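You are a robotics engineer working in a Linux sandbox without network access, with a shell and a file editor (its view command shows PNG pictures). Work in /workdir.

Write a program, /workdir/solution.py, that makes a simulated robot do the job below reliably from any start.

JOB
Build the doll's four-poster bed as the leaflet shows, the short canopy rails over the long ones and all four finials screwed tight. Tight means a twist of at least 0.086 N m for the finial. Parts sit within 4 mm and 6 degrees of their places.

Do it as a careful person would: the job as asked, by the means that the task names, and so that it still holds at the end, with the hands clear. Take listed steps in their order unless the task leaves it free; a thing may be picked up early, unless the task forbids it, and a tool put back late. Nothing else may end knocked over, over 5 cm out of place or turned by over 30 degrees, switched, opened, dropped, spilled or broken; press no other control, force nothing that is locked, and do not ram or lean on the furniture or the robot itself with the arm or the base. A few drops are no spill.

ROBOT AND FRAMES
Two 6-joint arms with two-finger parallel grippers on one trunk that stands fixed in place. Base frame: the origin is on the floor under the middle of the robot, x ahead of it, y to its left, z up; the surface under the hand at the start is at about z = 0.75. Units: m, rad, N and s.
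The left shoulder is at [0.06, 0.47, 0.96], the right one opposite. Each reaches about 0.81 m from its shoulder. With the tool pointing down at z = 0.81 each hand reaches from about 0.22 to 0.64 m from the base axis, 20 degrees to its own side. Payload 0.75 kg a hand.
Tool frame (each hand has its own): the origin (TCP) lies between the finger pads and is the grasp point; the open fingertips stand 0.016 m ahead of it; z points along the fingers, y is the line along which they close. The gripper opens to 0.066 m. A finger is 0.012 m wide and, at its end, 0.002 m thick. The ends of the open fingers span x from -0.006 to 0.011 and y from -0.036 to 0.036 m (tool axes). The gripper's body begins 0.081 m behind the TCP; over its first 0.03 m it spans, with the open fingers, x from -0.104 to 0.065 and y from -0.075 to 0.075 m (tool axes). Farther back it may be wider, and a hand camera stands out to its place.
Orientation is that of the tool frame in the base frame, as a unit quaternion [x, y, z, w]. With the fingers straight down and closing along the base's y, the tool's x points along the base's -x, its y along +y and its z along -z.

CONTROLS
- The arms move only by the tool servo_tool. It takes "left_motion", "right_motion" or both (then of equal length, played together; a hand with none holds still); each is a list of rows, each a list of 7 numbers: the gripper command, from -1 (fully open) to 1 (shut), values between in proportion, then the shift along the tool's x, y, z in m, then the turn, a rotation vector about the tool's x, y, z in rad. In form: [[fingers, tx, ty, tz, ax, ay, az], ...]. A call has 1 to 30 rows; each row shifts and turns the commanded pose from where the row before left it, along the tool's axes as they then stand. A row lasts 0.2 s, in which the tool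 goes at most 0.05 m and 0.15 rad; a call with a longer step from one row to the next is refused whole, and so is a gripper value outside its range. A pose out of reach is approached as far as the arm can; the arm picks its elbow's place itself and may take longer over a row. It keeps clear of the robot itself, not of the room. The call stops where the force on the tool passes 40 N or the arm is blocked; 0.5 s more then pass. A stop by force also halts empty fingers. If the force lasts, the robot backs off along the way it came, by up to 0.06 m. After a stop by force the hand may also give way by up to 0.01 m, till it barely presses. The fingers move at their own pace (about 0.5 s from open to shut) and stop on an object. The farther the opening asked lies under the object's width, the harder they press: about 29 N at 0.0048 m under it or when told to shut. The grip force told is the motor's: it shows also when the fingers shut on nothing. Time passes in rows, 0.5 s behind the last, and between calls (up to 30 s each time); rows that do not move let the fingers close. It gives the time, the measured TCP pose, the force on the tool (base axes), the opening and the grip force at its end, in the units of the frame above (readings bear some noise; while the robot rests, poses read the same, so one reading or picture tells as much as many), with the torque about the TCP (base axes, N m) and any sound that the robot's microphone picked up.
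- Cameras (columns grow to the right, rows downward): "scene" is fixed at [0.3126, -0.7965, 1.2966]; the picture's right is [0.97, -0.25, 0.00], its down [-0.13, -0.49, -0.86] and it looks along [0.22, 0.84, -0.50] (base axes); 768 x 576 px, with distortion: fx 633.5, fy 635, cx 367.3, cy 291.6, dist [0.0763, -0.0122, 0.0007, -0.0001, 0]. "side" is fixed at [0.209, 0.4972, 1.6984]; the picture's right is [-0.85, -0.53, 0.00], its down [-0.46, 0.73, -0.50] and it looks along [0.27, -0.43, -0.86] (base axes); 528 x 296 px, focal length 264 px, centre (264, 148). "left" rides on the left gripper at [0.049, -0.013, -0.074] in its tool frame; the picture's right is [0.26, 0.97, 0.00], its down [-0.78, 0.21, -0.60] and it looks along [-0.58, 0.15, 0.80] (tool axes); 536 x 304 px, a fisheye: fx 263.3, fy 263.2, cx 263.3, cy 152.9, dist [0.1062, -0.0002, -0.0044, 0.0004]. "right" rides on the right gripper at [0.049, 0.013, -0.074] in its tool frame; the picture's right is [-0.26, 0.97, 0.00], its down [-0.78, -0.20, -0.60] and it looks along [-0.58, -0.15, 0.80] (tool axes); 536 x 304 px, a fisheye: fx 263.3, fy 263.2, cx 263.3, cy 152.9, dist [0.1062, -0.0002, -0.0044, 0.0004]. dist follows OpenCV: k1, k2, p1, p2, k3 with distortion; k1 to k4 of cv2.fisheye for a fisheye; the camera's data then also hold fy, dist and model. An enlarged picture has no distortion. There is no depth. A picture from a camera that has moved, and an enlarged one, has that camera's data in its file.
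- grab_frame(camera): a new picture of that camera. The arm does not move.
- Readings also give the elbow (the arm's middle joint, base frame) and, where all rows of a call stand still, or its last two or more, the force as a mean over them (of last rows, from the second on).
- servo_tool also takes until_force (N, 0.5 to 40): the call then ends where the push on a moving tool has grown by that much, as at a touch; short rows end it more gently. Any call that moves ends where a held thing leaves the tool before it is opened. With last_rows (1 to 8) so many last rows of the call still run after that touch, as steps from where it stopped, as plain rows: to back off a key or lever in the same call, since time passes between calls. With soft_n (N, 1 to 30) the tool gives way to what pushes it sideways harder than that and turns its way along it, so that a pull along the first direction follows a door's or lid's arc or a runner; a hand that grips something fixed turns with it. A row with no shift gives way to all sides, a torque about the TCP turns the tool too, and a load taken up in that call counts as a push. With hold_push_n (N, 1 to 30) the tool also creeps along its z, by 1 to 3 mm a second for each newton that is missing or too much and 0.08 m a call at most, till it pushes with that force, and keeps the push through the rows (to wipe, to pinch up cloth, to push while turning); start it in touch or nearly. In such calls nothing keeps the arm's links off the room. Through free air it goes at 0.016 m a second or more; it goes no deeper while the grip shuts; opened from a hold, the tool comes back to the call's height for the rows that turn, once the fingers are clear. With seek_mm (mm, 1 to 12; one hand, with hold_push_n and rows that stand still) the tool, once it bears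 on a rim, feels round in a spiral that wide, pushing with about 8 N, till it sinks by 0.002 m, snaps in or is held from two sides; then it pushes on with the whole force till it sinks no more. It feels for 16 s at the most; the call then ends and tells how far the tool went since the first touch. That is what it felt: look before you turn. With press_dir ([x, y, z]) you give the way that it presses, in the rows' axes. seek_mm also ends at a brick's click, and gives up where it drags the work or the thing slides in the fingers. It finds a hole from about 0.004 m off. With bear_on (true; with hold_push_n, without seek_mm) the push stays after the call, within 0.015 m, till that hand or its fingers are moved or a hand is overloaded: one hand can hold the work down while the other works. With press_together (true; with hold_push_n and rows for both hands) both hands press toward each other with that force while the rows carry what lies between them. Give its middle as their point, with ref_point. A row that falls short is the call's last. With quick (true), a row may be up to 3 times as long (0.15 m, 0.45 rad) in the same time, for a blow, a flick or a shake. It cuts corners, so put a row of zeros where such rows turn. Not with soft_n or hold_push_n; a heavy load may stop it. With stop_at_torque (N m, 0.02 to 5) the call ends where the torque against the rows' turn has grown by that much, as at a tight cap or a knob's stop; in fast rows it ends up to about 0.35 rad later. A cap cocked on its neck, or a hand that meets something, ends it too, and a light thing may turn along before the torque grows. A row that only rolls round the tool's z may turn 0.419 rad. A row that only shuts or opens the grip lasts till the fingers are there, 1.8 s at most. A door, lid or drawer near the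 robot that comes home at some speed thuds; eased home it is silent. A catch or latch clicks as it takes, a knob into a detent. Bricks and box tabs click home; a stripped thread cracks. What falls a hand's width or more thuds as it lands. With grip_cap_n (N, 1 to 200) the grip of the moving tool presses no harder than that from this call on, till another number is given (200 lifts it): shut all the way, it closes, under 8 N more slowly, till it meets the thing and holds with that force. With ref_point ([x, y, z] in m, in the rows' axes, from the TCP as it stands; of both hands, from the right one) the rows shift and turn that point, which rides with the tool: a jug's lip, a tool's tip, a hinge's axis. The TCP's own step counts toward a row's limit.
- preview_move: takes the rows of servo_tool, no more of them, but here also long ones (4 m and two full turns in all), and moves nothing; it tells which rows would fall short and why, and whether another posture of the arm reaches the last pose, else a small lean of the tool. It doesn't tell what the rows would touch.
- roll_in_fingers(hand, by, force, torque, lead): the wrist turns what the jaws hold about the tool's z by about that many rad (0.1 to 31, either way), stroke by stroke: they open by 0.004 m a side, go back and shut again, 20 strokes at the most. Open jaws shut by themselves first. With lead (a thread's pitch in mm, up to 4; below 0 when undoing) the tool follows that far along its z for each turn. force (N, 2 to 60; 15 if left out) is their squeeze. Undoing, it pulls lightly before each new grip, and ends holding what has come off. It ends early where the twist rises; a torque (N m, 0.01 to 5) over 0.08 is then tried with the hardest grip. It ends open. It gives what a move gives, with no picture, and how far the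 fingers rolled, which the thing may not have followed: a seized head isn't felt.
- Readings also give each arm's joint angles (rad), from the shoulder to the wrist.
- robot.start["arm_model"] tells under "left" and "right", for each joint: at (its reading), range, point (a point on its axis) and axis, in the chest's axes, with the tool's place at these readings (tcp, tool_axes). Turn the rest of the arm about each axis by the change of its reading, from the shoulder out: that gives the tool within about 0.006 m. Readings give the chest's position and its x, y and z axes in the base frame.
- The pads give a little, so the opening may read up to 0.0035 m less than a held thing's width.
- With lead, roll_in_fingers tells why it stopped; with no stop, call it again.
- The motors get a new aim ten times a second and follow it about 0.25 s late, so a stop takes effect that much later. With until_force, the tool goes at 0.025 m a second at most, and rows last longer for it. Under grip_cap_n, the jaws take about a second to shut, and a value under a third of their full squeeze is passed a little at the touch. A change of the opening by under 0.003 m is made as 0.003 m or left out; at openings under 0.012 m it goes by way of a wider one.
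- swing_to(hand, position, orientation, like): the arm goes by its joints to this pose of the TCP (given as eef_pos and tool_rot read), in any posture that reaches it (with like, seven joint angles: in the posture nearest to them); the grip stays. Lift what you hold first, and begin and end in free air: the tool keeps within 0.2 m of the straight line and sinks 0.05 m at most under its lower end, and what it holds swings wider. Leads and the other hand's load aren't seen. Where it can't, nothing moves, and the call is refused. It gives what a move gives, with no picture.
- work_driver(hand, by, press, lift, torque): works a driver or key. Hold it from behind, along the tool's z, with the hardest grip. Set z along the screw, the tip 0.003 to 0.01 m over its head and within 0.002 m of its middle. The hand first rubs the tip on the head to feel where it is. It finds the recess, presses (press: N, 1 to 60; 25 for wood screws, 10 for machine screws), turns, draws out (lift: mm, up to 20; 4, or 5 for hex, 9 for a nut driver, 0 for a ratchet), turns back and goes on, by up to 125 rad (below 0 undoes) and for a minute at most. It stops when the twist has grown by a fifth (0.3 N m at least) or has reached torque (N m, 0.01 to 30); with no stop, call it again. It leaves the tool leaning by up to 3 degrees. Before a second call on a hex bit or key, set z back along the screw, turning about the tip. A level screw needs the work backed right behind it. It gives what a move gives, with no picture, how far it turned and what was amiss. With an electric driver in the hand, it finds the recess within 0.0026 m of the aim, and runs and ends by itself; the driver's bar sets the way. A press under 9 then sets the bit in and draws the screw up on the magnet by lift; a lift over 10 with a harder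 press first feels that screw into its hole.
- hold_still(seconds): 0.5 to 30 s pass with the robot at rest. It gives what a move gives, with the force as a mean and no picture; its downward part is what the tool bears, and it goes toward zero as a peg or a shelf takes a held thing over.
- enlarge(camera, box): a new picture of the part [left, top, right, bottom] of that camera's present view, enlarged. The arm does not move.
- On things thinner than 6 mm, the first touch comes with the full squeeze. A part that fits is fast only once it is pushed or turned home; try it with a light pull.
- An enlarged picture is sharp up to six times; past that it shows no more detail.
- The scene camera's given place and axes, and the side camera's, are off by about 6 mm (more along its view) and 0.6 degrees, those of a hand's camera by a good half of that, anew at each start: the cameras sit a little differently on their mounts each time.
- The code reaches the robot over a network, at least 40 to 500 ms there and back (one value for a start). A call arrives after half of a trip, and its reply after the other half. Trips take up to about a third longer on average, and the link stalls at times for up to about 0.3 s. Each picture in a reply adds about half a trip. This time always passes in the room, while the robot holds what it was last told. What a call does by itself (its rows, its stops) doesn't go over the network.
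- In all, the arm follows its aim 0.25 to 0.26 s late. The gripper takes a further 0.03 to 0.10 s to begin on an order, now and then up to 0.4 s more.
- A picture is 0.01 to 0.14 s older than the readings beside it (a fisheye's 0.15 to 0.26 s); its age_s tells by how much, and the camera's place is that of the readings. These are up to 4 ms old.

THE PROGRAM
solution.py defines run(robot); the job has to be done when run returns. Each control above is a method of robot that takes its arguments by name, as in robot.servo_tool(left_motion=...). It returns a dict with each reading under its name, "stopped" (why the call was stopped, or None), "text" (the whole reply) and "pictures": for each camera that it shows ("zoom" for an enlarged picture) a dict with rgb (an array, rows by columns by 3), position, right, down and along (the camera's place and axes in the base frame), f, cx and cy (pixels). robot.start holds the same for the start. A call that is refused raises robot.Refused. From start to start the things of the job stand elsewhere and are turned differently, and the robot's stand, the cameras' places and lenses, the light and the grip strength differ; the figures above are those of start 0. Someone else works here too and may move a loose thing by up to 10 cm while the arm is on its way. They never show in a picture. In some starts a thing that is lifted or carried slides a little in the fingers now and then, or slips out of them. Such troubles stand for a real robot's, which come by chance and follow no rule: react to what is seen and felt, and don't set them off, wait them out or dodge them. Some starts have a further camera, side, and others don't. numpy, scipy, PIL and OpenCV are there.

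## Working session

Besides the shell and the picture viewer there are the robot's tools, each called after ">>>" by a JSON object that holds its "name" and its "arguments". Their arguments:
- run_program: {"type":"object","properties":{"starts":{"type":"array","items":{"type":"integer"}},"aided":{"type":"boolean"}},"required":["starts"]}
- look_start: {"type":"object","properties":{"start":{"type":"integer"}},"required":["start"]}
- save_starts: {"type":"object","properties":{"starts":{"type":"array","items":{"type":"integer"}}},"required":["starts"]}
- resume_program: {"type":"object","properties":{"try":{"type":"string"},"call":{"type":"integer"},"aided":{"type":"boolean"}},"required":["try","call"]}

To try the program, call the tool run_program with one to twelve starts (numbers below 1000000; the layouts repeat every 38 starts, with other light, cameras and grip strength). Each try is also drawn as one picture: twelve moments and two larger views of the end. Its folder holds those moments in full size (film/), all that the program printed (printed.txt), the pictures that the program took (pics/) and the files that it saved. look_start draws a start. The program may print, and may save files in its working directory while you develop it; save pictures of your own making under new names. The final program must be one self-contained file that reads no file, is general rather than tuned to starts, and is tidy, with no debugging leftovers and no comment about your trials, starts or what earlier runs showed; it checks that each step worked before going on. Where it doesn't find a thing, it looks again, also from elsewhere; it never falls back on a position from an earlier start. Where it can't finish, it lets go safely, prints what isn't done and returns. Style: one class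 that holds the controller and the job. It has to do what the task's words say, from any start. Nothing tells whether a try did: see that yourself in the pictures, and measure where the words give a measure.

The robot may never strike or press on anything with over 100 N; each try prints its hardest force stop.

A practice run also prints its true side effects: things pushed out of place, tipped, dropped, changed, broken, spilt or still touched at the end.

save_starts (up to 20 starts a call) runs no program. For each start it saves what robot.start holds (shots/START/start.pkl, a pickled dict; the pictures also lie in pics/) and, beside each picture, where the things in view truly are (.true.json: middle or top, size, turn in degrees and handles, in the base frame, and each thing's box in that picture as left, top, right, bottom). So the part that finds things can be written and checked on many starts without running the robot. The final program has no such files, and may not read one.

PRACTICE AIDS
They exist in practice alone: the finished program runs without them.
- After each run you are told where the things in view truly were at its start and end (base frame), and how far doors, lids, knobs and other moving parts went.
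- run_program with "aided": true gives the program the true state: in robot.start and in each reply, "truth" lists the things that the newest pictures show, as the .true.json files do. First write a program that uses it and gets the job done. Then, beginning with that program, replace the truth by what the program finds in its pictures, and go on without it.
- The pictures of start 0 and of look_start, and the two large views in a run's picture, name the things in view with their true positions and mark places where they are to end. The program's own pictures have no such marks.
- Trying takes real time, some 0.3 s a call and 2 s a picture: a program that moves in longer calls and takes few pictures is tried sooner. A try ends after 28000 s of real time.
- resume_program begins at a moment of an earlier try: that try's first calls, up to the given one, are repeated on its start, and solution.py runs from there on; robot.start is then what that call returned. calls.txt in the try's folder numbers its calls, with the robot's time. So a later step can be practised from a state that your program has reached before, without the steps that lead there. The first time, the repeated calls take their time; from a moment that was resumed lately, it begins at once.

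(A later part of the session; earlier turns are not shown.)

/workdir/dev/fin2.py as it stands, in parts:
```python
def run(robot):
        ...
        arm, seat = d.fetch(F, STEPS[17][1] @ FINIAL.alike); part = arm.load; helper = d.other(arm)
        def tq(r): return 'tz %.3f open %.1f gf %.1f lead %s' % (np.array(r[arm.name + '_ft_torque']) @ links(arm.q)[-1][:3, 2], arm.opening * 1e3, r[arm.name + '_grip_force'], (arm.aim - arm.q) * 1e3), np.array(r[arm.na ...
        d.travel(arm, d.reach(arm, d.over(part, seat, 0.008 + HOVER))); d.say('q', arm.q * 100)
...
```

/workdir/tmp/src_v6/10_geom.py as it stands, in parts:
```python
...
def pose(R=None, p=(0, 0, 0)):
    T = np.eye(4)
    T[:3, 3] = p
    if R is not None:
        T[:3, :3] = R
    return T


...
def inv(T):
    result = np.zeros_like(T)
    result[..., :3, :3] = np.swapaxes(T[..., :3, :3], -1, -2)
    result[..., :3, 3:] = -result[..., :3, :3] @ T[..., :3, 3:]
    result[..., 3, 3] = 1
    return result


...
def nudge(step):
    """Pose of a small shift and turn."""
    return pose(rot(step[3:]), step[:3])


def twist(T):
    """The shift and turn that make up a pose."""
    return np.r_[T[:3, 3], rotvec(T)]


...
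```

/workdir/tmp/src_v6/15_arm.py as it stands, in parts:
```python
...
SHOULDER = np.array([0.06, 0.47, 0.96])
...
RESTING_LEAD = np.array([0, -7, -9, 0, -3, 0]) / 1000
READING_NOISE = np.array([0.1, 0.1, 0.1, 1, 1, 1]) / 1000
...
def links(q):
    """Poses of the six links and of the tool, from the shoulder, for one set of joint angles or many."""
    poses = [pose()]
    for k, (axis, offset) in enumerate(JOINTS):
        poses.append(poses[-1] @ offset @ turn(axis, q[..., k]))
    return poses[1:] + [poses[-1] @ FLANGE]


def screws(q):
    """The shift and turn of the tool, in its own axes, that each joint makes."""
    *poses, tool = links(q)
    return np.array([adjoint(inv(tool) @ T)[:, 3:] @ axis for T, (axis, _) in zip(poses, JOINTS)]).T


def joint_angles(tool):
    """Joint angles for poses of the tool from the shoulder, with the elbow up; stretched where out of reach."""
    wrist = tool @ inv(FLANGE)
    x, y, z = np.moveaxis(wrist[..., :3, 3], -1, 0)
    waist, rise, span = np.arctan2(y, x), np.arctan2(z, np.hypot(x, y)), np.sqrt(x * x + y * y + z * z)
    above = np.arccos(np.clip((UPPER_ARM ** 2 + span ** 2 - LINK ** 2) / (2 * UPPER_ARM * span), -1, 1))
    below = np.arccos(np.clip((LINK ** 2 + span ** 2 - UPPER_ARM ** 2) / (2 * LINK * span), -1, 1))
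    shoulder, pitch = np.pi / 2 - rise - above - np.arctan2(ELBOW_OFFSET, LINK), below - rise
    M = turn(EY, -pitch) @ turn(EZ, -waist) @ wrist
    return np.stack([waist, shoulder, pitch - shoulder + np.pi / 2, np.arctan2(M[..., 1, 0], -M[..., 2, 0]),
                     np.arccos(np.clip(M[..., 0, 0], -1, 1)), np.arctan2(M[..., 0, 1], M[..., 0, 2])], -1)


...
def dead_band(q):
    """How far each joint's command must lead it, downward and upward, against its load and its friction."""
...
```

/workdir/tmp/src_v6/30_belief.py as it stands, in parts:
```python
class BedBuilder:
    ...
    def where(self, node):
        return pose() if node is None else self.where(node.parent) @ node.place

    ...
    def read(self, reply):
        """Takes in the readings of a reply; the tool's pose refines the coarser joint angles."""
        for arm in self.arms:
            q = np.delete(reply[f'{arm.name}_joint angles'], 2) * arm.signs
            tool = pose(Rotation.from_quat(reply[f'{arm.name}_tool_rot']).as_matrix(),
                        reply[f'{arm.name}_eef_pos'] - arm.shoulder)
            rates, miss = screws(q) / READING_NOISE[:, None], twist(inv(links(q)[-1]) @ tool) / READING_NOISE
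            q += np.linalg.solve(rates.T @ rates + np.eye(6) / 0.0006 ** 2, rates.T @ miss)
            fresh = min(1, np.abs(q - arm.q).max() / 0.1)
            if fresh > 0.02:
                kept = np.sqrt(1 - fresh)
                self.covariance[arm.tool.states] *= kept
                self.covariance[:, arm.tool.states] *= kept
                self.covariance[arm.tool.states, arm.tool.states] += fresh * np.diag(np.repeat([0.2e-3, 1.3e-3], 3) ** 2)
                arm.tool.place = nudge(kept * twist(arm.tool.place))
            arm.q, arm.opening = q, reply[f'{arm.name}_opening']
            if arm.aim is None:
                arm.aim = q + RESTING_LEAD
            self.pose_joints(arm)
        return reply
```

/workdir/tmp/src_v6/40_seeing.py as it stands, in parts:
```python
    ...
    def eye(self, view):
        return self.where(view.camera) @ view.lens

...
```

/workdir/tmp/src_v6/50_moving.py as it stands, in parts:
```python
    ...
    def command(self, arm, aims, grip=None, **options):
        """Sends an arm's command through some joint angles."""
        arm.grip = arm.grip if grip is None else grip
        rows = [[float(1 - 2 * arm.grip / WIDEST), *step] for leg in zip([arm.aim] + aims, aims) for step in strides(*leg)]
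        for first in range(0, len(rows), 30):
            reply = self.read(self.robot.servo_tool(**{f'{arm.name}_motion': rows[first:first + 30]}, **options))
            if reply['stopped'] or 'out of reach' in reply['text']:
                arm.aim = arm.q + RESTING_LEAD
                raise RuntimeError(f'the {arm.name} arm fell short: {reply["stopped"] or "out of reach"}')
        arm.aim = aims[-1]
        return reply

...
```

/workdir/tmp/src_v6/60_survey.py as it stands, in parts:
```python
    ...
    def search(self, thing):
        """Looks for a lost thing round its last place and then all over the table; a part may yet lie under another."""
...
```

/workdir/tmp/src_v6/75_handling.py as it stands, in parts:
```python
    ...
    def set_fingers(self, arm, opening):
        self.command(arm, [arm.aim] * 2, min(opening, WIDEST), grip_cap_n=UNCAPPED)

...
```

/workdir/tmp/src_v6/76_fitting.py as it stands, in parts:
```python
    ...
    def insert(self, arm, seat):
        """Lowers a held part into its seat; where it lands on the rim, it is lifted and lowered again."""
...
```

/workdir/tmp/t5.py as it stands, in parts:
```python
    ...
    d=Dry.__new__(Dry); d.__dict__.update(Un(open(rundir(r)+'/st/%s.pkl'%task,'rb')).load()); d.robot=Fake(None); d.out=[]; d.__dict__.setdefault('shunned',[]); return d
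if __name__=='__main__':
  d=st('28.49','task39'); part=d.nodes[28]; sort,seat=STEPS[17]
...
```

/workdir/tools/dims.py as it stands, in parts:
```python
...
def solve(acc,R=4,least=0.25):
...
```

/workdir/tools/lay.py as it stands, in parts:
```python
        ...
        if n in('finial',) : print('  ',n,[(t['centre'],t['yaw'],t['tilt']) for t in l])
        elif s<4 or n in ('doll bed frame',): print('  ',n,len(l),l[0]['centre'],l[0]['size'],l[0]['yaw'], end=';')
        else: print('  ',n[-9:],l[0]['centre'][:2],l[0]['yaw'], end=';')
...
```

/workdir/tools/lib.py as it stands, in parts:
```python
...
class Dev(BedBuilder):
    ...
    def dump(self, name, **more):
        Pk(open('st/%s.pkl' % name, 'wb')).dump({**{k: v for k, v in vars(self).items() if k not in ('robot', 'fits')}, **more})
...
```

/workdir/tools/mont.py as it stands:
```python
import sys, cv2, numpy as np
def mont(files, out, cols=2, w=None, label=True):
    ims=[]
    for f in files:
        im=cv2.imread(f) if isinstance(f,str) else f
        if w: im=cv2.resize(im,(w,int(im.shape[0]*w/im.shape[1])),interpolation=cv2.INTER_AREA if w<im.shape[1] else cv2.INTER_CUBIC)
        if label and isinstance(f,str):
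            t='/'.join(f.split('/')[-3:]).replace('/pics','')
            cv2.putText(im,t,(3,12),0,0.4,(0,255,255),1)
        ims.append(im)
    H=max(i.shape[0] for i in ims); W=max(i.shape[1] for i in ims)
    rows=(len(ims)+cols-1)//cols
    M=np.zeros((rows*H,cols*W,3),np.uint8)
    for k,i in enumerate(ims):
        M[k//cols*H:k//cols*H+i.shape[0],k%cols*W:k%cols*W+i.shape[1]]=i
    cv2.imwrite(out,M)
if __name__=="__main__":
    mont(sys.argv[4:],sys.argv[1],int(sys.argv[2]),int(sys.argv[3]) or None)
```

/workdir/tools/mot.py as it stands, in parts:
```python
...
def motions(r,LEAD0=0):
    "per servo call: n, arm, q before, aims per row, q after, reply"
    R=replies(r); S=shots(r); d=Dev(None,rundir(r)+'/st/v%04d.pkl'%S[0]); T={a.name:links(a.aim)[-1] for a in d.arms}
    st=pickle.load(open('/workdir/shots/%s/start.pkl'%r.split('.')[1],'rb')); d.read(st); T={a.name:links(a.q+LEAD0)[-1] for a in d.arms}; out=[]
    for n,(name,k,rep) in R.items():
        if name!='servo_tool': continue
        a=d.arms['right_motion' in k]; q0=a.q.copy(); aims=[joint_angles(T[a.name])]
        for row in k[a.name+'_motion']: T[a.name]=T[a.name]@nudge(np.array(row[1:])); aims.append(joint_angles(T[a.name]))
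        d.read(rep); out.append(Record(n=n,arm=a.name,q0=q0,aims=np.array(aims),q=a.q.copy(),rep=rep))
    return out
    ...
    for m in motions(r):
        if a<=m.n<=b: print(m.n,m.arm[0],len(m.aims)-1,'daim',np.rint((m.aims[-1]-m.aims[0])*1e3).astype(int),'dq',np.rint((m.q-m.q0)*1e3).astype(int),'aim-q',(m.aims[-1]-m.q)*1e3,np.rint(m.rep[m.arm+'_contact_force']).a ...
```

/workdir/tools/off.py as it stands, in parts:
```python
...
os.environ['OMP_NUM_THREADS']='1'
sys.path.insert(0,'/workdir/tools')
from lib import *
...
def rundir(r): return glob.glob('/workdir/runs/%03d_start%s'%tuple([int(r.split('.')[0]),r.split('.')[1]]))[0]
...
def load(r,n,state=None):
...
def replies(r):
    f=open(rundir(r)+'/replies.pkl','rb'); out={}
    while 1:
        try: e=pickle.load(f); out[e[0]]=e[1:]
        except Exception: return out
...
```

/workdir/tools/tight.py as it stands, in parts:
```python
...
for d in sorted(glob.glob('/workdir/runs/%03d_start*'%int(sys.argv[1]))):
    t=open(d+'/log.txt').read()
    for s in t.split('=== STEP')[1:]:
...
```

View /workdir/tmp/a.png

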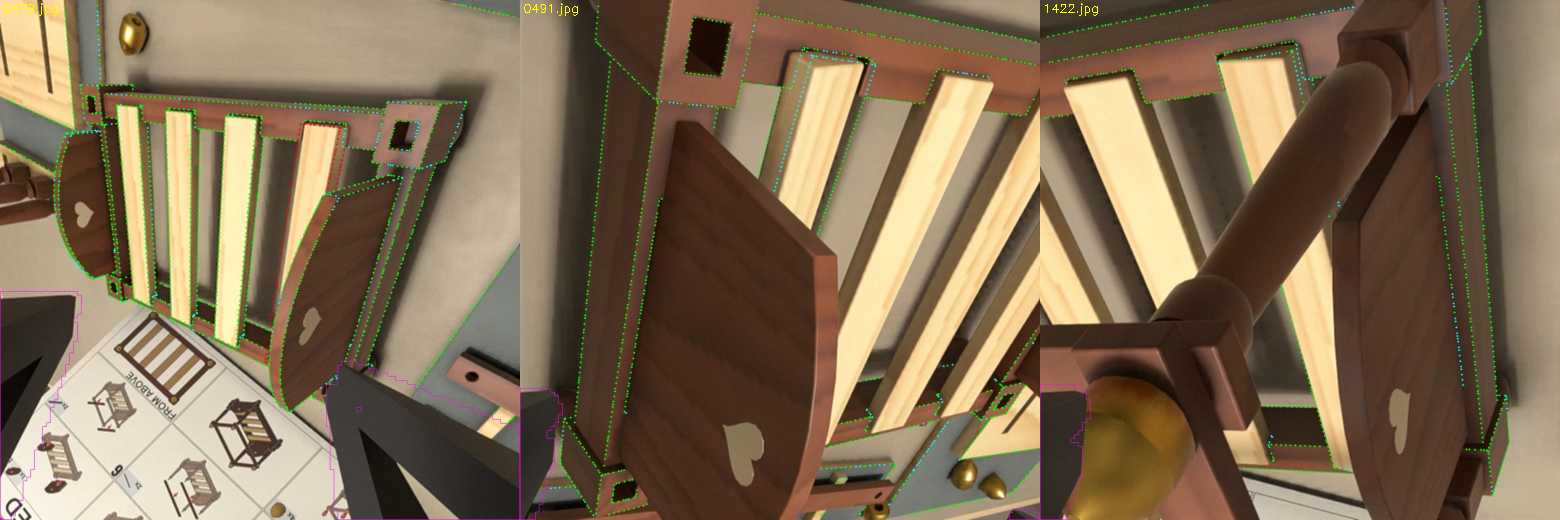

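```bash
cd /workdir && cat > tmp/t6.py <<'E'
import sys,re; sys.path.insert(0,'/workdir/tools')
from off import *
np.set_printoptions(precision=2)
R=replies('31.86')
for n in (404,411,426,433,460,466,467,469,471):
    print(n,np.delete(R[n][2]['right_joint angles'],2))
rows=[]
for d in sorted(glob.glob('/workdir/runs/0*')):
    run,s=d.split('/')[-1].split('_start')
    if int(run) not in (22,23,24,25,29,30,31) or not os.path.exists(d+'/replies.pkl'): continue
    R=replies(run+'.'+s); cur=None
    for l in open(d+'/log.txt'):
        w=l.split()
        if len(w)<3: continue
        if w[2]=='STEP': cur=dict(k=w[3],n=0,q=None,r=run+'.'+s,m=''); rows.append(cur)
        elif w[1] in('pick','over'): cur['arm']=w[2]; cur['g']=re.search(r'\(.*\)',l)[0]
        elif w[1]=='lower' and 'arm' in cur:
            if '[0.]' not in l or cur['n']==0: cur['n']+=1
            n=int(w[0][1:])
            while R[n][0]!='servo_tool': n-=1
            if cur['q'] is None: cur['q']=np.delete(R[n][2][cur['arm']+'_joint angles'],2)
        elif w[1]=='MISHAP': cur['m']='M'
rows=[r for r in rows if r['q'] is not None]
for name,ks in (('slat',range(4)),('board',(4,5)),('post',range(6,10)),('long',(10,11)),('short',(12,13)),('fin',range(14,18))):
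    L=[r for r in rows if int(r['k']) in ks]
    near=[r for r in L if r['q'][2]<.62 or r['q'][4]<.38]; far=[r for r in L if not(r['q'][2]<.62 or r['q'][4]<.38)]
    print(name,len(far),np.bincount([r['n'] for r in far]),'near',*['%s:%s q%.2f,%.2f n%d%s;'%(r['r'],r['k'],r['q'][2],r['q'][4],r['n'],r['m']) for r in near])
    if name=='post':
        for z in (72,100,128,158): print(z,np.bincount([r['n'] for r in L if ',%d t'%z in r['g']]+[0]))
E
python3 tmp/t6.py | sed 's/  */ /g'
```

```text
404 [ 0.92 1.09 0.61 -1.44 0.34 -1.61]
411 [ 0.91 1.13 0.57 -1.46 0.32 -1.61]
426 [ 0.91 1.16 0.53 -1.48 0.33 -1.59]
433 [ 0.92 1.13 0.5 -1.47 0.33 -1.63]
460 [ 0.93 1.11 0.6 -1.63 0.35 -1.44]
466 [ 0.93 1.2 0.38 -1.35 0.42 -1.72]
467 [ 0.94 1.2 0.41 -1.41 0.41 -1.66]
469 [ 0.94 1.19 0.34 -1.26 0.44 -1.83]
471 [ 0.93 1.18 0.39 -1.1 0.47 -2.02]
slat 55 [ 0 38 12 2 1 0 0 1 1] near
board 23 [ 0 10 4 6 1 1 1] near
post 43 [ 0 24 13 3 1 1 1] near 030.76:7 q0.60,0.49 n2; 030.80:7 q0.88,0.38 n1; 031.82:6 q0.62,0.44 n1; 031.86:6 q0.57,0.32 n4M; 031.87:6 q0.62,0.41 n1;
72 [ 1 14 7 1 0 1 1]
100 [1 2 3 1]
128 [1 5 2 1 1]
158 [1 5 2 0 1]
long 18 [ 0 14 0 2 0 0 2] near 030.78:10 q0.59,1.19 n2;
short 18 [ 0 16 2] near
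fin 31 [ 0 30 1] near 030.78:16 q1.46,0.38 n1; 031.82:14 q0.85,0.33 n1; 031.85:15 q0.57,0.91 n2; 031.86:14 q0.60,0.43 n1; 031.86:16 q1.35,0.36 n1;
```

```bash
cd /workdir && for s in 84 85 86; do grep -vE "trk |see |REJ|LOST|refit" runs/031_start$s/log.txt | grep -B5 -A1 "TEXT stopped" | sed 's/  */ /g' | cut -c1-150; done; cat > tmp/t6.py <<'E'
import sys,re; sys.path.insert(0,'/workdir/tools')
from off import *
for s in (84,85,86):
  R=replies('31.%d'%s)
  for n,(name,k,r) in R.items():
    if r.get('stopped'):
        a='left' if 'left_motion' in k else 'right'
        for m in range(n-6,n+3):
            name,k,r=R[m]
            if name=='servo_tool': print(s,m,np.array(r[a+'_eef_pos'])*1e3,r[a+'_contact_force'],r[a+'_opening'],r[a+'_grip_force'],len(k.get(a+'_motion',[])),k.get('grip_cap_n'))
E
python3 tmp/t6.py
```

```text
#852 stroke l 19 t35 N6 0.23/19.8 [-133.2 78.3 225.7] bed [534. 114.9]
#855 stroke l 19 t35 N6 0.19/20.0 [-133.2 78.3 225.4] bed [533.8 114.6]
#861 stroke l 19 t35 N6 0.23/20.0 [-133.2 78.2 225. ] bed [533.6 114.5]
#867 stroke l 19 t35 N6 0.23/20.2 [-133.1 78.4 224.7] bed [533.4 114.3]
#872 stroke l 19 t35 N6 0.22/20.0 [-133.3 78.3 224.3] bed [533.6 114.7]
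#876 TEXT stopped in row 21 (left hand): the held thing left the tool; the commanded pose is now the measured one
#876 stroke l 19 t35 N6 [-133.3 78.3 224.3] bed [533.6 114.7]
#981 stroke l 17 t45 N6 0.27/20.7 [-134.3 79.4 224.7] bed [466.4 16.8]
#985 stroke l 17 t45 N6 0.22/19.9 [-134.1 79.7 224.5] bed [466.9 16.8]
#991 stroke l 17 t45 N6 0.14/19.9 [-134.7 79.7 224.4] bed [467.5 16.8]
#997 stroke l 17 t45 N6 0.29/19.9 [-134.9 80. 224.2] bed [467.6 16.8]
#1003 stroke l 17 t45 N6 0.19/19.9 [-135. 80. 224.1] bed [467.2 16.8]
#1007 TEXT stopped in row 5 (left hand): the held thing left the tool; the commanded pose is now the measured one
#1007 stroke l 15 t45 N6 [-135. 80. 224.1] bed [467.2 16.8]
#1386 stroke l 9 t0 N25 0.20/19.3 0.19/20.0 0.07/19.8 0.22/19.3 [-134.5 -80.1 224. ] bed [559. -30.2]
#1392 stroke l 9 t0 N25 0.25/18.9 [-134.5 -80.2 224. ] bed [558.6 -29.7]
#1393 === STEP ti29 task29 tighten a finial cpu 311 22:44:53
#1402 stroke r 15 t45 N6 0.22/20.5 [135.9 79.4 229.5] bed [562.3 -29.1]
#1408 stroke r 15 t45 N6 0.28/20.5 [137. 79.1 228.4] bed [566.8 -30.3]
#1412 TEXT stopped in row 15 (right hand): the held thing left the tool; the commanded pose is now the measured one
#1412 stroke r 15 t45 N6 [137. 79.1 228.4] bed [566.8 -30.3]
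84 870 [613.8 253.2 996.6] [-24.3, 3.9, -6.5] 0.02 8.1 20 6
84 871 [609.  245.4 992.5] [-21.7, 13.9, -5.9] 0.033 0.1 21 200
84 873 [609.6 246.  992.5] [-19.1, 13.5, -6.2] 0.033 0.0 2 None
84 874 [610.  246.8 990.1] [4.9, -5.0, 5.7] 0.033 0.0 2 None
84 875 [609.9 246.1 989.3] [-17.8, 12.0, -5.8] 0.033 0.2 2 None
84 876 [614.9 257.1 996.7] [-0.5, 1.1, -0.3] 0.0 26.0 21 6
84 877 [614.2 257.9 994.1] [25.5, -4.1, 4.0] 0.0 25.7 1 None
84 878 [614.2 257.9 993.9] [3.9, 0.3, -1.9] 0.0139 0.0 2 200
85 1001 [ 587.2  126.3 1004.6] [-21.7, 7.4, -3.5] 0.0199 5.2 19 6
85 1002 [581.2 120.8 982.5] [-9.8, 9.5, -1.1] 0.0328 0.1 22 200
85 1004 [579.6 121.6 984.9] [-0.8, 1.0, -5.7] 0.0328 0.1 2 None
85 1005 [579.2 121.3 984.9] [-4.1, 3.6, -6.4] 0.0328 0.1 2 None
85 1006 [580.  121.8 977.8] [4.2, -6.6, 4.6] 0.0328 0.0 2 None
85 1007 [580.7 126.2 986.6] [-6.4, 5.9, 0.1] 0.0203 5.2 16 6
85 1008 [580.5 126.3 986.6] [-1.9, 2.5, 0.4] 0.0203 5.1 1 None
85 1009 [580.7 126.  986.8] [11.2, -10.5, 1.3] 0.0343 0.1 2 200
86 1406 [ 628.4 -146.8  993.3] [-17.9, -15.3, -3.4] 0.0205 5.6 17 6
86 1407 [ 637.9 -159.9 1000. ] [-15.9, -4.5, -2.9] 0.0336 0.3 18 200
86 1409 [ 631.4 -164.   999.5] [6.5, 1.4, 13.4] 0.0345 2.8 4 None
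86 1410 [ 633.4 -163.  1001. ] [-1.7, -0.2, 14.8] 0.0345 3.6 3 None
86 1411 [ 630.6 -164.7  999.2] [18.9, 3.1, 27.6] 0.0347 4.2 4 None
86 1412 [ 633.5 -150.1  987.2] [12.2, 10.3, 6.3] 0.0191 6.6 17 6
86 1413 [ 633.1 -150.2  987.6] [14.0, 8.9, 0.3] 0.0191 7.3 1 None
86 1414 [ 632.5 -150.6  986. ] [16.2, 11.2, 1.6] 0.0329 0.1 2 200
```

```bash
cd /workdir && cat > tmp/t7.py <<'E'
import sys,re; sys.path.insert(0,'/workdir/tools')
from off import *
def track(run):
    R=replies(run); out={'left':[],'right':[]}
    for name,side in (('left',1),('right',-1)):
        signs=np.array([-side,1,1,-side,1,-side]); T=None; prev=None; seg=0
        def getq(r):
            q=np.delete(r[name+'_joint angles'],2)*signs
            tool=pose(Rotation.from_quat(r[name+'_tool_rot']).as_matrix(),r[name+'_eef_pos']-SHOULDER*(1,side,1))
            rates,miss=screws(q)/READING_NOISE[:,None],twist(inv(links(q)[-1])@tool)/READING_NOISE
            return q+np.linalg.solve(rates.T@rates+np.eye(6)/.0006**2,rates.T@miss)
        d=Dev(None,rundir(run)+'/st/task00.pkl'); a=d.arms[side<0]; T=links(a.aim)[-1]; q=a.q
        for n,(tool,k,r) in R.items():
            if name+'_motion' not in k: continue
            Ts=[]
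            for row in k[name+'_motion']: T=T@nudge(np.array(row[1:])); Ts.append(T)
            q0,q=q,getq(r)
            if r['stopped'] or 'out of reach' in r['text']: T=links(q+RESTING_LEAD)[-1]; seg+=1; continue
            out[name].append(dict(n=n,q0=q0,q=q,aims=joint_angles(np.array(Ts)),seg=seg,cap=k.get('grip_cap_n'),g=k[name+'_motion'][-1][0],f=r[name+'_grip_force']))
    return out
if __name__=='__main__':
  data={r:track(r) for r in sys.argv[1:]}; pickle.dump(data,open('/workdir/tmp/aims.pkl','wb'))
  for r,o in data.items():
    for name,L in o.items():
        L=[e for e in L if e['seg']==0 and e['g']<.9]; txt=[]
        for j in range(6):
            up,dn=[],[]
            for e in L:
                a=e['aims'][:,j]
                if len(a)>5 and abs(a[-1]-a[-5])>.03: 
                    b=dead_band(e['q']); s=a[-1]>a[-5]; (up if s else dn).append(a[-1]-e['q'][j]-b[int(s),j])
            txt.append('%+.1f/%+.1f~%.1f'%((np.median(up)+np.median(dn))*500,(np.median(up)-np.median(dn))*500,1e3*np.std(np.r_[up-np.median(up),dn-np.median(dn)])))
        print(r,name[0],len(L),*txt)
E
python3 tmp/t7.py 31.82 31.83 31.84 31.85 31.86 31.87
```

```text
Traceback (most recent call last):
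  File "/workdir/tmp/t7.py", line 22, in <module>
    data={r:track(r) for r in sys.argv[1:]}; pickle.dump(data,open('/workdir/tmp/aims.pkl','wb'))
            ~~~~~^^^
  File "/workdir/tmp/t7.py", line 18, in track
    if r['stopped'] or 'out of reach' in r['text']: T=links(q+RESTING_LEAD)[-1]; seg+=1; continue
                                         ~^^^^^^^^
KeyError: 'text'
```

```bash
cd /workdir && sed -i "s/ or 'out of reach' in r\['text'\]/ or n in oor/; s/^    R=replies(run); /    oor={int(l.split()[0][1:]) for l in open(rundir(run)+'\/log.txt') if 'TEXT' in l and 'out of reach' in l}; R=replies(run); /" tmp/t7.py && python3 tmp/t7.py 31.82 31.83 31.84 31.85 31.86 31.87
```

```text
31.82 l 259 -1.1/-0.7~5.0 +8.4/+3.5~6.3 -13.7/+7.3~13.6 +0.5/-1.3~4.5 +2.0/+3.9~6.9 -2.5/-1.5~7.9
31.82 r 296 -1.2/-0.1~4.3 -2.3/-0.7~12.5 +2.5/-1.6~27.0 +0.5/+1.5~5.2 -12.9/-9.0~10.4 -2.3/+2.7~11.1
31.83 l 250 -1.9/-1.0~3.7 +10.3/+5.9~16.1 -16.9/+13.8~26.9 +0.4/+3.2~4.2 +2.3/+5.1~11.8 -1.1/+0.8~8.8
31.83 r 256 +1.5/-0.4~5.1 -1.6/-3.2~10.0 +13.3/-13.3~20.7 +4.6/+5.1~6.4 -10.3/-6.1~8.5 -1.0/+4.3~8.9
31.84 l 140 -4.3/+0.5~3.7 +7.3/+8.8~16.7 -27.5/+23.9~28.5 +0.6/+2.9~4.2 +6.2/+8.8~12.8 +2.6/-2.0~9.3
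31.84 r 309 +2.2/-1.6~5.4 -7.9/-5.4~14.5 +9.6/-6.6~20.2 -0.1/+3.7~5.7 -8.3/-4.6~8.5 -4.0/+5.6~8.5
31.85 l 222 -1.3/-1.0~5.3 +7.4/+4.2~6.8 -8.5/+9.1~12.9 +0.0/+1.1~6.4 -2.9/+2.2~7.2 -1.0/+2.2~7.5
31.85 r 244 -0.5/+0.9~10.3 +5.6/+2.8~10.0 +2.3/+2.9~15.6 -0.8/+1.1~8.2 -13.1/-1.3~8.2 +3.9/-0.2~12.1
31.86 l 308 -1.9/-2.4~5.4 +11.0/+6.3~12.5 -21.9/+18.4~25.1 -0.2/+1.7~9.0 +0.4/+4.2~14.7 -1.4/-3.9~15.5
31.86 r 215 +0.5/-1.3~6.4 +7.0/+1.5~17.1 -12.2/+11.9~33.6 +1.7/+1.6~9.1 -1.8/+1.6~12.2 +0.9/+4.3~12.4
31.87 l 260 -1.3/-2.3~4.2 +7.0/+6.8~7.1 -9.8/+8.5~13.7 +1.1/+1.5~5.3 -0.2/+2.6~7.3 -1.8/-0.4~7.2
31.87 r 105 +5.3/+0.5~5.5 +0.9/+0.9~4.8 -2.2/+2.7~8.6 +2.4/+3.8~6.3 -4.8/+0.3~7.0 +1.1/+1.3~7.2
```

```bash
cd /workdir && cat > tmp/t8.py <<'E'
import sys,re; sys.path.insert(0,'/workdir/tools')
from off import *
from scipy.optimize import least_squares
data=pickle.load(open('/workdir/tmp/aims.pkl','rb'))
def play(L,E):
    "predicted q by a backlash model, from the measured start of each call"
    for e in L:
        e['a']=a=joint_angles(nudge(E)@links(e['aims'])[-1]); q=e['q0'].copy()
        if 'b' not in e: e['b']=np.array([dead_band(x) for x in e['aims']])
        s=np.zeros(6)
        for x,b in zip(a,e['b']):
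            new=np.clip(q,x-b[1],x-b[0]); s=np.where(abs(new-q)>1e-9,np.sign(new-q),s); q=new
        e['res']=e['q']-q; e['s']=s
    return np.array([e['res'] for e in L])
for r,o in data.items():
    for name,L in o.items():
        L=o[name]=[e for e in L if e['seg']==0]; F=[e for e in L if e['g']<.9 and len(e['aims'])>4 and e['cap'] is None and len(e['aims'])<30]
        E=least_squares(lambda E: play(F,E).ravel()*1e3,np.zeros(6),loss='soft_l1',diff_step=None,x_scale=1e-3).x; play(L,E)
        res=np.array([e['res'] for e in F])*1e3; s=np.array([e['s'] for e in F]); txt=[]
        for j in range(6):
            up,dn=res[s[:,j]>0,j],res[s[:,j]<0,j]
            txt.append('%+.1f/%+.1f~%.1f'%((np.median(up)+np.median(dn))/2,(np.median(up)-np.median(dn))/2,np.std(np.r_[up-np.median(up),dn-np.median(dn)])))
        print(r,name[0],len(F),*txt,'E',E*1e3,flush=True)
pickle.dump(data,open('/workdir/tmp/aims2.pkl','wb'))
E
python3 tmp/t8.py | sed 's/  */ /g'
```

```text
31.82 l 65 +0.0/+0.1~3.9 +1.4/-2.4~7.4 +2.1/+0.5~14.5 -0.0/-0.3~5.3 -1.0/-0.8~7.3 +1.2/+1.3~6.7 E [-1.4 1.7 1.6 -0.1 0.8 -0.8]
31.82 r 105 -0.2/+0.5~4.1 +1.4/+0.4~7.6 +1.4/-1.3~15.4 +0.0/-0.3~5.1 +0.4/+0.0~7.0 +0.9/-0.4~8.1 E [ 0.1 -0.7 1.1 -1.7 -1.3 2.2]
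31.83 l 68 -0.1/-0.1~3.3 +0.7/-0.1~7.8 -0.0/+0.0~14.4 +0.0/-0.3~3.7 +1.1/+1.1~7.7 -0.1/-0.2~5.9 E [-2.1 1.6 2.1 2.6 3.2 1.4]
31.83 r 73 +0.0/-0.1~3.0 +1.1/+0.9~7.4 +1.1/+0.4~12.9 -0.3/-0.5~4.9 +0.7/-0.3~6.3 +0.5/-0.5~6.3 E [ 0.2 -2. 1.7 0.4 -1.9 1.2]
31.84 l 60 +0.1/-0.1~3.0 +0.7/-1.8~4.4 -0.3/-0.8~8.4 +0.1/+0.6~4.5 +0.7/-0.2~4.9 +0.2/-0.2~5.5 E [-2.1 2.1 1.2 3.5 6. 2.3]
31.84 r 74 +0.2/-0.3~3.9 +1.7/-2.0~8.2 +1.1/-0.8~13.6 +0.2/+0.9~4.9 +0.9/+0.7~6.3 +0.7/-0.1~7.5 E [-0.1 -1.8 2.4 0.4 -1. 1.1]
31.85 l 64 +0.3/+0.4~3.4 +2.2/-1.2~5.2 +0.6/-1.0~9.1 +1.0/-0.1~5.5 +1.4/-0.1~5.2 +0.0/-1.3~6.8 E [-0.7 1.7 2.2 -1.8 1.1 -0.8]
31.85 r 73 +0.2/-0.4~7.3 +2.3/-1.1~6.4 +1.0/-0.5~11.6 -0.6/-0.6~6.3 +1.4/-0.1~8.1 -0.5/-1.5~9.3 E [-1.3 -0.6 3.3 1.6 -0.9 -1.1]
31.86 l 109 -0.2/-1.0~3.8 +0.9/-0.1~7.0 -0.4/-0.8~12.5 +0.0/-0.6~5.8 +1.5/-1.2~8.7 -0.6/-1.3~8.6 E [-0.4 4.2 2.2 2.9 0.6 -2.5]
31.86 r 90 -0.1/-0.3~3.8 +1.8/+0.3~5.5 -0.7/-1.1~9.4 -0.6/+0.1~5.7 +0.5/-0.2~5.3 -0.5/-1.3~6.5 E [-2.3 -2.9 1.7 -4. 3.5 1.8]
31.87 l 62 +0.1/+0.3~3.3 +1.4/-1.6~5.7 -0.7/-1.6~10.8 +0.7/-0.6~4.3 +1.6/+0.7~5.5 +0.8/+0.5~6.0 E [-1.7 1.6 2.7 -0.8 1. -0.9]
31.87 r 67 +0.1/-0.1~4.0 +0.4/+1.8~4.5 +0.3/+1.8~8.6 -0.8/-0.2~5.8 +1.6/-0.3~5.2 -1.5/-0.5~5.9 E [-0.4 -2.3 2.2 -3.2 3. -1.7]
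```

```bash
cd /workdir && cat > tmp/t9.py <<'E'
import sys,re; sys.path.insert(0,'/workdir/tools')
from off import *
data=pickle.load(open('/workdir/tmp/aims2.pkl','rb'))
L=data['31.85']['left']
for e in L[:28]+L[-34:]:
    T,P=links(e['q'])[-1],links(e['q']-e['res'])[-1]
    print(e['n'],len(e['aims']),e['cap'],(e['q']*100).astype(int),(e['res']*1e3).round().astype(int),e['s'].astype(int),((T-P)[:3,3]*1e3).round(1))
E
python3 tmp/t9.py | sed 's/  */ /g; s/\[ /[/g'
```

```text
1 14 None [-18 -50 159 0 130 1] [4 -1 5 -1 -1 3] [1 -1 1 -1 -1 1] [0. 1. -1.7]
3 11 None [-55 2 170 -41 98 -27] [-7 3 -8 12 5 -18] [-1 1 1 -1 -1 -1] [-0.5 -1.8 0.7]
5 30 None [-110 47 110 33 142 118] [-3 8 -7 3 7 -6] [-1 1 -1 1 1 1] [-0.7 -1. -1.8]
6 12 None [-135 66 85 66 161 184] [-1 -3 13 0 -3 -6] [-1 1 -1 1 1 1] [-0.9 1.1 -2.2]
8 15 None [-55 62 80 -37 150 215] [-1 2 -3 5 4 -6] [-1 1 -1 1 -1 -1] [-0. 0.5 -0.4]
10 30 None [-96 58 85 7 154 3] [1 5 1 2 4 4] [-1 -1 1 1 1 -1] [0.2 0.9 -2.9]
11 15 None [-131 54 90 44 157 -173] [-2 5 3 -3 6 1] [-1 -1 1 1 1 -1] [-1.6 0.7 -3.9]
13 21 None [-23 63 90 -84 154 -219] [-1 7 -13 3 -1 -6] [-1 1 -1 -1 -1 -1] [2.1 -0.8 -0.1]
15 26 None [-17 -50 160 -1 129 1] [7 -2 5 -2 1 2] [1 -1 1 1 -1 1] [-0.4 2. -1.4]
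27 11 None [-71 -7 183 -52 113 -54] [2 -4 8 0 -1 1] [-1 1 1 -1 -1 -1] [-0.7 1.9 -1.2]
29 8 None [-38 -43 206 -14 120 -81] [-6 -3 6 1 -2 -5] [1 -1 1 1 1 -1] [-1.6 -0.9 -1. ]
33 30 None [-138 -8 211 59 142 147] [-4 2 5 -1 -1 -12] [-1 1 1 1 1 1] [-1.3 0.8 -1.8]
34 9 None [-159 0 212 75 147 197] [0 7 0 1 1 -4] [-1 1 1 1 1 1] [0.3 0.1 -1.8]
36 25 None [30 62 106 -63 188 274] [-1 0 1 4 -2 0] [1 1 -1 -1 1 1] [-0. -0. -0.9]
38 17 None [-58 -56 238 11 81 293] [-2 5 2 1 -6 -6] [-1 -1 1 1 -1 1] [0.4 -0.9 -1.7]
40 30 None [-116 42 122 50 141 -93] [0 4 -4 -1 3 4] [-1 1 -1 1 1 -1] [-0.2 -0.5 -1. ]
41 17 None [-145 92 64 71 170 -290] [2 5 -1 0 0 3] [-1 1 -1 1 1 -1] [1. 0.4 -2.7]
43 30 None [-50 -10 247 -185 46 -226] [-7 8 -2 -18 -5 17] [1 -1 1 -1 -1 1] [0.2 -1.7 -1.8]
45 30 None [-27 -44 230 -117 86 61] [0 6 -3 -1 -1 -5] [1 -1 -1 1 1 1] [1.4 -0.4 -0.4]
46 30 None [-27 -56 221 -12 102 225] [1 -2 3 -6 0 7] [-1 1 1 1 -1 -1] [-0.9 -0.5 -0.5]
47 25 None [-109 17 233 219 43 -64] [-6 1 -1 -22 1 21] [-1 1 1 1 -1 -1] [-1.6 -0.2 -0.8]
49 30 None [-18 -49 159 0 130 1] [-1 5 -2 6 4 2] [1 -1 -1 -1 1 1] [1. 0.6 -1.2]
86 15 None [-55 19 219 -8 74 97] [-6 2 -2 5 1 -7] [-1 1 1 -1 -1 1] [-0.6 -1.2 -0.4]
88 2 None [-55 23 220 -8 69 97] [-8 1 -2 4 8 -6] [1 1 1 -1 -1 1] [-1.8 -1.2 0.2]
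89 5 None [-54 31 222 -8 58 98] [2 -3 6 -1 -1 5] [1 1 1 -1 -1 1] [-1.4 1.4 0. ]
90 2 200 [-54 31 222 -8 58 98] [0 -3 0 0 0 0] [0 1 0 0 0 0] [0.5 -0.2 1. ]
91 6 None [-54 23 221 -8 68 97] [-1 2 2 2 -1 -6] [0 -1 -1 0 1 0] [-0.6 0.4 -1. ]
93 20 None [-69 93 83 -7 137 -58] [0 -1 8 0 -3 1] [-1 1 -1 1 1 -1] [-1.1 0.7 -1.6]
966 2 None [-79 90 54 67 144 -130] [0 5 -8 7 3 5] [-1 -1 1 -1 -1 -1] [1.1 0.5 0.4]
967 2 None [-78 90 51 66 147 -129] [1 4 -35 1 24 15] [1 -1 1 -1 0 -1] [0.4 1.5 8.8]
968 19 6 [-33 85 61 -83 141 126] [3 -27 27 4 -13 3] [1 1 -1 -1 1 1] [-0.1 2.7 7.5]
969 22 200 [-79 90 54 66 144 -129] [-1 5 -13 -1 9 12] [-1 1 -1 1 1 -1] [-0.3 -0.3 1. ]
971 2 None [-79 89 56 67 144 -130] [0 2 -4 3 6 6] [1 -1 1 1 -1 -1] [-0.1 0.9 -0. ]
972 2 None [-78 89 58 67 142 -130] [0 0 23 2 -13 -7] [0 1 -1 0 0 0] [-0.2 0.3 -6.9]
973 3 None [-79 89 54 67 144 -130] [0 2 -3 0 6 4] [0 1 -1 -1 1 1] [-0.5 0.5 -0.3]
974 19 6 [-34 87 59 -82 142 126] [-1 -15 25 11 -10 7] [1 1 -1 -1 1 1] [-0.7 1.5 -0.8]
975 22 200 [-79 89 56 67 144 -130] [-2 -3 8 1 1 0] [-1 1 -1 1 1 -1] [-1.2 0.2 -0.6]
977 2 None [-79 89 55 67 144 -130] [-1 -2 5 0 -1 -1] [1 1 -1 0 0 1] [-0.7 -0.4 -0.6]
978 2 None [-78 89 55 67 144 -130] [0 -2 5 0 0 0] [1 1 -1 0 0 1] [-0.6 0.1 -0.6]
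979 19 6 [-34 88 57 -82 143 125] [-2 -13 20 10 -8 3] [1 1 -1 -1 1 1] [-0.8 0.8 0.3]
980 22 200 [-79 89 56 67 144 -130] [-4 -7 16 4 0 -6] [-1 1 -1 1 1 -1] [-2.3 0. -0.7]
982 2 None [-79 89 56 67 144 -130] [-3 -4 10 0 2 -5] [1 1 -1 0 1 1] [-2.1 -0.3 -0.9]
983 19 6 [-34 88 57 -82 143 125] [-1 -11 17 12 -6 -1] [1 1 -1 -1 1 1] [-0.5 1.1 -0.5]
984 22 200 [-79 90 54 67 144 -130] [-4 2 -1 5 7 -6] [-1 1 -1 1 1 -1] [-1.6 -0.5 -0.8]
986 2 None [-79 90 54 67 143 -130] [-6 2 6 7 -2 -12] [1 1 -1 -1 -1 1] [-1.5 -2. -1.9]
987 2 None [-79 87 57 67 143 -130] [-5 -25 35 6 -9 -13] [1 -1 -1 -1 1 1] [-3.4 0. 4.4]
988 2 None [-79 87 58 67 143 -130] [-5 -33 52 6 -14 -15] [1 1 -1 -1 1 1] [-4.3 0.7 4.1]
989 19 6 [-34 90 54 -82 144 124] [-5 -24 42 4 -19 10] [1 1 -1 -1 1 1] [-2.6 -1.5 0.8]
990 22 200 [-78 91 52 67 145 -128] [-1 1 4 4 -1 -2] [-1 1 -1 1 1 -1] [-0.3 0.1 -1.4]
992 2 None [-78 92 51 67 145 -128] [-1 9 -7 2 2 2] [0 -1 1 -1 -1 0] [0.5 -0.5 -2.8]
993 2 None [-78 92 51 67 145 -128] [0 14 -18 2 10 5] [0 -1 1 -1 -1 -1] [0.6 0.1 -2.6]
994 2 None [-78 92 51 67 145 -128] [0 19 -26 2 13 8] [0 -1 1 -1 -1 -1] [1. -0.2 -3.2]
995 19 6 [-33 89 55 -83 144 124] [0 -13 20 6 -9 0] [1 1 -1 -1 1 1] [-0.4 0.9 0.5]
996 22 200 [-78 89 56 67 143 -130] [-3 -5 15 6 -7 -4] [-1 1 -1 1 1 -1] [-0.8 -0.4 -1. ]
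998 2 None [-78 90 54 67 144 -129] [-3 -2 5 4 3 -5] [1 1 -1 -1 1 1] [-1.7 -0.4 -0.4]
999 2 None [-78 90 54 67 144 -129] [-3 -3 7 7 -2 -6] [1 1 -1 -1 0 1] [-0.7 -0.3 0.7]
1000 2 None [-78 90 54 67 144 -129] [-3 -5 8 7 0 -8] [1 1 -1 -1 0 1] [-1.1 0.1 0.8]
1001 19 6 [-34 91 52 -83 145 124] [-6 -12 23 4 -10 6] [1 1 -1 -1 1 1] [-2.2 -2.1 -0.4]
1002 22 200 [-78 90 55 66 143 -129] [-3 -6 17 4 -9 -7] [-1 1 -1 1 1 -1] [-1. -0.8 -1.6]
1004 2 None [-78 90 54 67 144 -130] [-3 -1 3 6 4 -5] [0 0 -1 0 1 0] [-1.1 0.1 -0.1]
1005 2 None [-79 89 55 67 144 -130] [-6 -3 5 7 3 -6] [1 0 0 -1 -1 1] [-2.2 -1.4 0.9]
1006 2 None [-78 90 57 67 143 -130] [-4 -4 20 6 -11 -9] [1 1 0 -1 -1 1] [-1.2 -1.5 -3. ]
```

```bash
cd /workdir && awk -F'[# ]' '$2>=1393 && $2<=1445' runs/031_start86/log.txt | grep -vE "see |REJ|refit|slat|board" | sed 's/  */ /g' | cut -c1-150 | grep -vE "^#142[0-9] trk"; ls runs/031_start86/ov | awk '$1>"1393" && $1<"1415"'; cat > tmp/t6.py <<'E'
import sys; sys.path.insert(0,'/workdir/tools')
from off import *
R=replies('31.86')
for n in range(1395,1415):
    name,k,r=R[n]
    if name=='servo_tool': print(n,np.array(r['right_eef_pos'])*1e3,r['right_contact_force'],r['right_opening'],r['right_grip_force'],len(k.get('right_motion',[])),r['right_joint angles'])
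    else: print(n,*[(t[0][3:],(np.array(t[1])*1e3).astype(int).tolist(),int(t[2]),t[3]) for t in r['truth'] if t[0]=='short canopy rail' and t[1][1]<-.1 or t[0]=='doll bed frame'])
E
python3 tmp/t6.py
```

```text
#1393 === STEP ti29 task29 tighten a finial cpu 311 22:44:53
#1396 trk frame 8 q0.91 r1396:74/0.91 h1 [-0.4 0.7 0. 0. -0. 4.8]
#1396 trk long rail 13 q0.90 r1396:142/0.90 h1 [ 0.5 -0.3 -0. -0.2 0.3 -2.3]
#1396 trk short rail 18 q0.90 r1396:203/0.90 h1 [-0.5 -0. 0.1 -1. 0.7 0.3]
#1396 trk post 22 q0.97 r1396:60/0.97 h1 [ 0.1 0.1 -0. -0.8 0.5 0. ]
#1396 trk finial 29 q0.87 r1396:65/0.87 h1 [ 0. -0.1 -0. -2.4 -0.5 0. ]
#1402 trk frame 8 q0.81 r1402:87/0.81 h3 [-0.1 2.8 0. 0. -0. 11.9] 0.19 0.81 0.81
#1402 trk long rail 13 q0.89 r1402:85/0.89 h1 [ 0.1 0. -0. -0.1 0.1 0.2]
#1402 trk short rail 18 q0.78 r1402:204/0.78 h1 [ 0.1 -0. -0.1 -1. -0.8 0.6]
#1402 trk post 22 q0.93 r1402:66/0.93 h1 [-0. -0. -0. 0.2 -0.1 -0. ]
#1402 trk finial 29 q0.98 r1402:62/0.98 h1 [ 0.6 -0.7 -0.2 0.4 -0.3 0. ]
#1402 stroke r 15 t45 N6 0.22/20.5 [135.9 79.4 229.5] bed [562.3 -29.1]
#1408 trk frame 8 q0.70 r1408:178/0.70 h3 [ 2.5 4.6 -0. 0. -0. 13.2] 0.25 0.70 0.69
#1408 trk long rail 13 q0.88 r1408:91/0.88 h3 [-0.1 -0.1 -0.5 -4. 4.8 4.5] 0.35 0.80 0.88
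#1408 trk short rail 18 q0.87 r1408:198/0.87 h2 [ 0.6 2. -0.2 0.2 -1.7 0.5] 0.82 0.87
#1408 trk post 22 q0.86 r1408:71/0.86 h1 [-0. -0. -0. 0. -0. -0.]
#1408 trk finial 29 q0.88 r1408:56/0.88 h3 [ 1.1 -0.3 -0.8 0.3 -0.4 0. ] 0.85 0.88 0.87
#1408 stroke r 15 t45 N6 0.28/20.5 [137. 79.1 228.4] bed [566.8 -30.3]
#1412 TEXT stopped in row 15 (right hand): the held thing left the tool; the commanded pose is now the measured one
#1412 stroke r 15 t45 N6 [137. 79.1 228.4] bed [566.8 -30.3]
#1412 MISHAP RuntimeError('the right arm fell short: stopped in row 15 (right hand): the held thing left the tool; the commanded pose is now the measu
#1412 === STEP re task30 recover cpu 314 22:47:10
#1418 trk frame 8 q0.83 r1418:514/0.83 h3 [ -0.3 -7.9 -0. -0. -0. -24.6] 0.19 0.83 0.83
#1420 LOST post 23 q0.47 r1420:102/0.47 h3 [0. 0. 0. 0. 0. 0.] 0.47 0.47 0.47
#1426 === STEP ti29 task31 tighten a finial cpu 317 22:47:41
#1435 trk frame 8 q0.86 r1435:67/0.86 h2 [-2. -0.7 0. 0. 0. 4.2] 0.82 0.86
#1435 trk long rail 13 q0.89 r1435:87/0.89 h1 [ 0.1 0.1 -0. 2.5 -0.1 -0.5]
#1435 trk short rail 18 q0.89 r1435:188/0.89 h1 [-0.1 0.1 0. -0.7 0.7 -0.8]
#1435 trk post 22 q0.90 r1435:64/0.90 h1 [ 0. -0.1 -0. 0.9 -0.1 0. ]
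#1435 trk finial 29 q0.86 r1435:62/0.86 h1 [-0.1 0.1 0.4 -0.3 -0.2 0. ]
#1435 stroke r 14 t45 N6 0.19/20.5 [133.2 80.6 228.4] bed [557. -30.4]
#1440 trk frame 8 q0.87 r1440:64/0.87 h1 [-0. 0.3 -0. 0. 0. -0.6]
#1440 trk long rail 13 q0.82 r1440:92/0.82 h1 [ 0. 0. 0. 0.7 -0. -0.3]
#1440 trk short rail 18 q0.90 r1440:184/0.90 h1 [-0. 0. 0. -0.6 0. -0.5]
#1440 trk post 22 q0.92 r1440:67/0.92 h1 [-0. -0. -0. 0.1 -0.1 0. ]
#1440 trk finial 29 q0.89 r1440:61/0.89 h1 [ 0.4 -0.2 0.2 -0.3 -0. 0. ]
#1440 stroke r 14 t45 N6 0.22/20.5 [133.6 80.4 228.3] bed [557.4 -30.6]
1396.jpg
1402.jpg
1408.jpg
1395 [ 628.7 -190.9 1040.5] [-22.9, -5.7, -6.9] 0.0327 0.1 13 [0.241, 0.843, 0.0, 0.529, 0.757, 1.401, -1.168]
1396 ('l bed frame', [534, -32, 780], -82, 0) ('rt canopy rail', [553, -166, 970], -172, 0)
1397 [ 634.2 -158.3 1008.8] [-19.2, -6.8, -3.4] 0.0327 0.2 7 [0.29, 0.935, 0.0, 0.464, 0.757, 1.353, -1.15]
1398 [ 635.  -159.3 1008.6] [20.7, 6.6, 1.5] 0.0327 0.0 2 [0.29, 0.935, 0.0, 0.463, 0.75, 1.353, -1.157]
1399 [ 634.6 -159.9 1010.8] [3.4, 2.5, -2.9] 0.0327 0.1 2 [0.288, 0.937, 0.0, 0.456, 0.754, 1.358, -1.154]
1400 [ 626.  -146.4 1000.7] [-18.6, -15.9, -3.7] 0.0205 6.4 17 [0.702, 0.855, 0.0, 0.614, -0.672, 1.253, 1.141]
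1401 [ 633.6 -161.3 1005.6] [-24.4, -5.9, -4.1] 0.0336 0.2 17 [0.288, 0.911, 0.0, 0.522, 0.756, 1.328, -1.175]
1402 ('l bed frame', [536, -32, 780], -81, 0) ('rt canopy rail', [557, -166, 970], -171, 0)
1403 [ 635.  -161.2  999.7] [-6.0, -1.3, 1.9] 0.0336 0.0 2 [0.284, 0.986, 0.0, 0.391, 0.757, 1.398, -1.14]
1404 [ 636.2 -159.8  999.2] [7.7, -0.2, 9.5] 0.0338 0.5 3 [0.284, 1.037, 0.0, 0.295, 0.754, 1.436, -1.101]
1405 [ 634.6 -160.8 1001.2] [0.6, -0.8, -2.9] 0.0336 0.2 3 [0.286, 1.004, 0.0, 0.349, 0.747, 1.419, -1.112]
1406 [ 628.4 -146.8  993.3] [-17.9, -15.3, -3.4] 0.0205 5.6 17 [0.696, 0.86, 0.0, 0.627, -0.665, 1.234, 1.126]
1407 [ 637.9 -159.9 1000. ] [-15.9, -4.5, -2.9] 0.0336 0.3 18 [0.286, 1.012, 0.0, 0.339, 0.75, 1.408, -1.124]
1408 ('l bed frame', [538, -34, 780], -81, 0) ('rt canopy rail', [560, -167, 970], -170, 0)
1409 [ 631.4 -164.   999.5] [6.5, 1.4, 13.4] 0.0345 2.8 4 [0.276, 1.005, 0.0, 0.358, 0.78, 1.442, -1.119]
1410 [ 633.4 -163.  1001. ] [-1.7, -0.2, 14.8] 0.0345 3.6 3 [0.278, 1.07, 0.0, 0.223, 0.766, 1.489, -1.075]
1411 [ 630.6 -164.7  999.2] [18.9, 3.1, 27.6] 0.0347 4.2 4 [0.274, 0.991, 0.0, 0.387, 0.784, 1.431, -1.127]
1412 [ 633.5 -150.1  987.2] [12.2, 10.3, 6.3] 0.0191 6.6 17 [0.628, 0.689, 0.0, 0.963, -0.539, 0.878, 0.855]
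1413 [ 633.1 -150.2  987.6] [14.0, 8.9, 0.3] 0.0191 7.3 1 [0.628, 0.686, 0.0, 0.965, -0.531, 0.878, 0.848]
1414 [ 632.5 -150.6  986. ] [16.2, 11.2, 1.6] 0.0329 0.1 2 [0.628, 0.686, 0.0, 0.97, -0.532, 0.876, 0.853]
```

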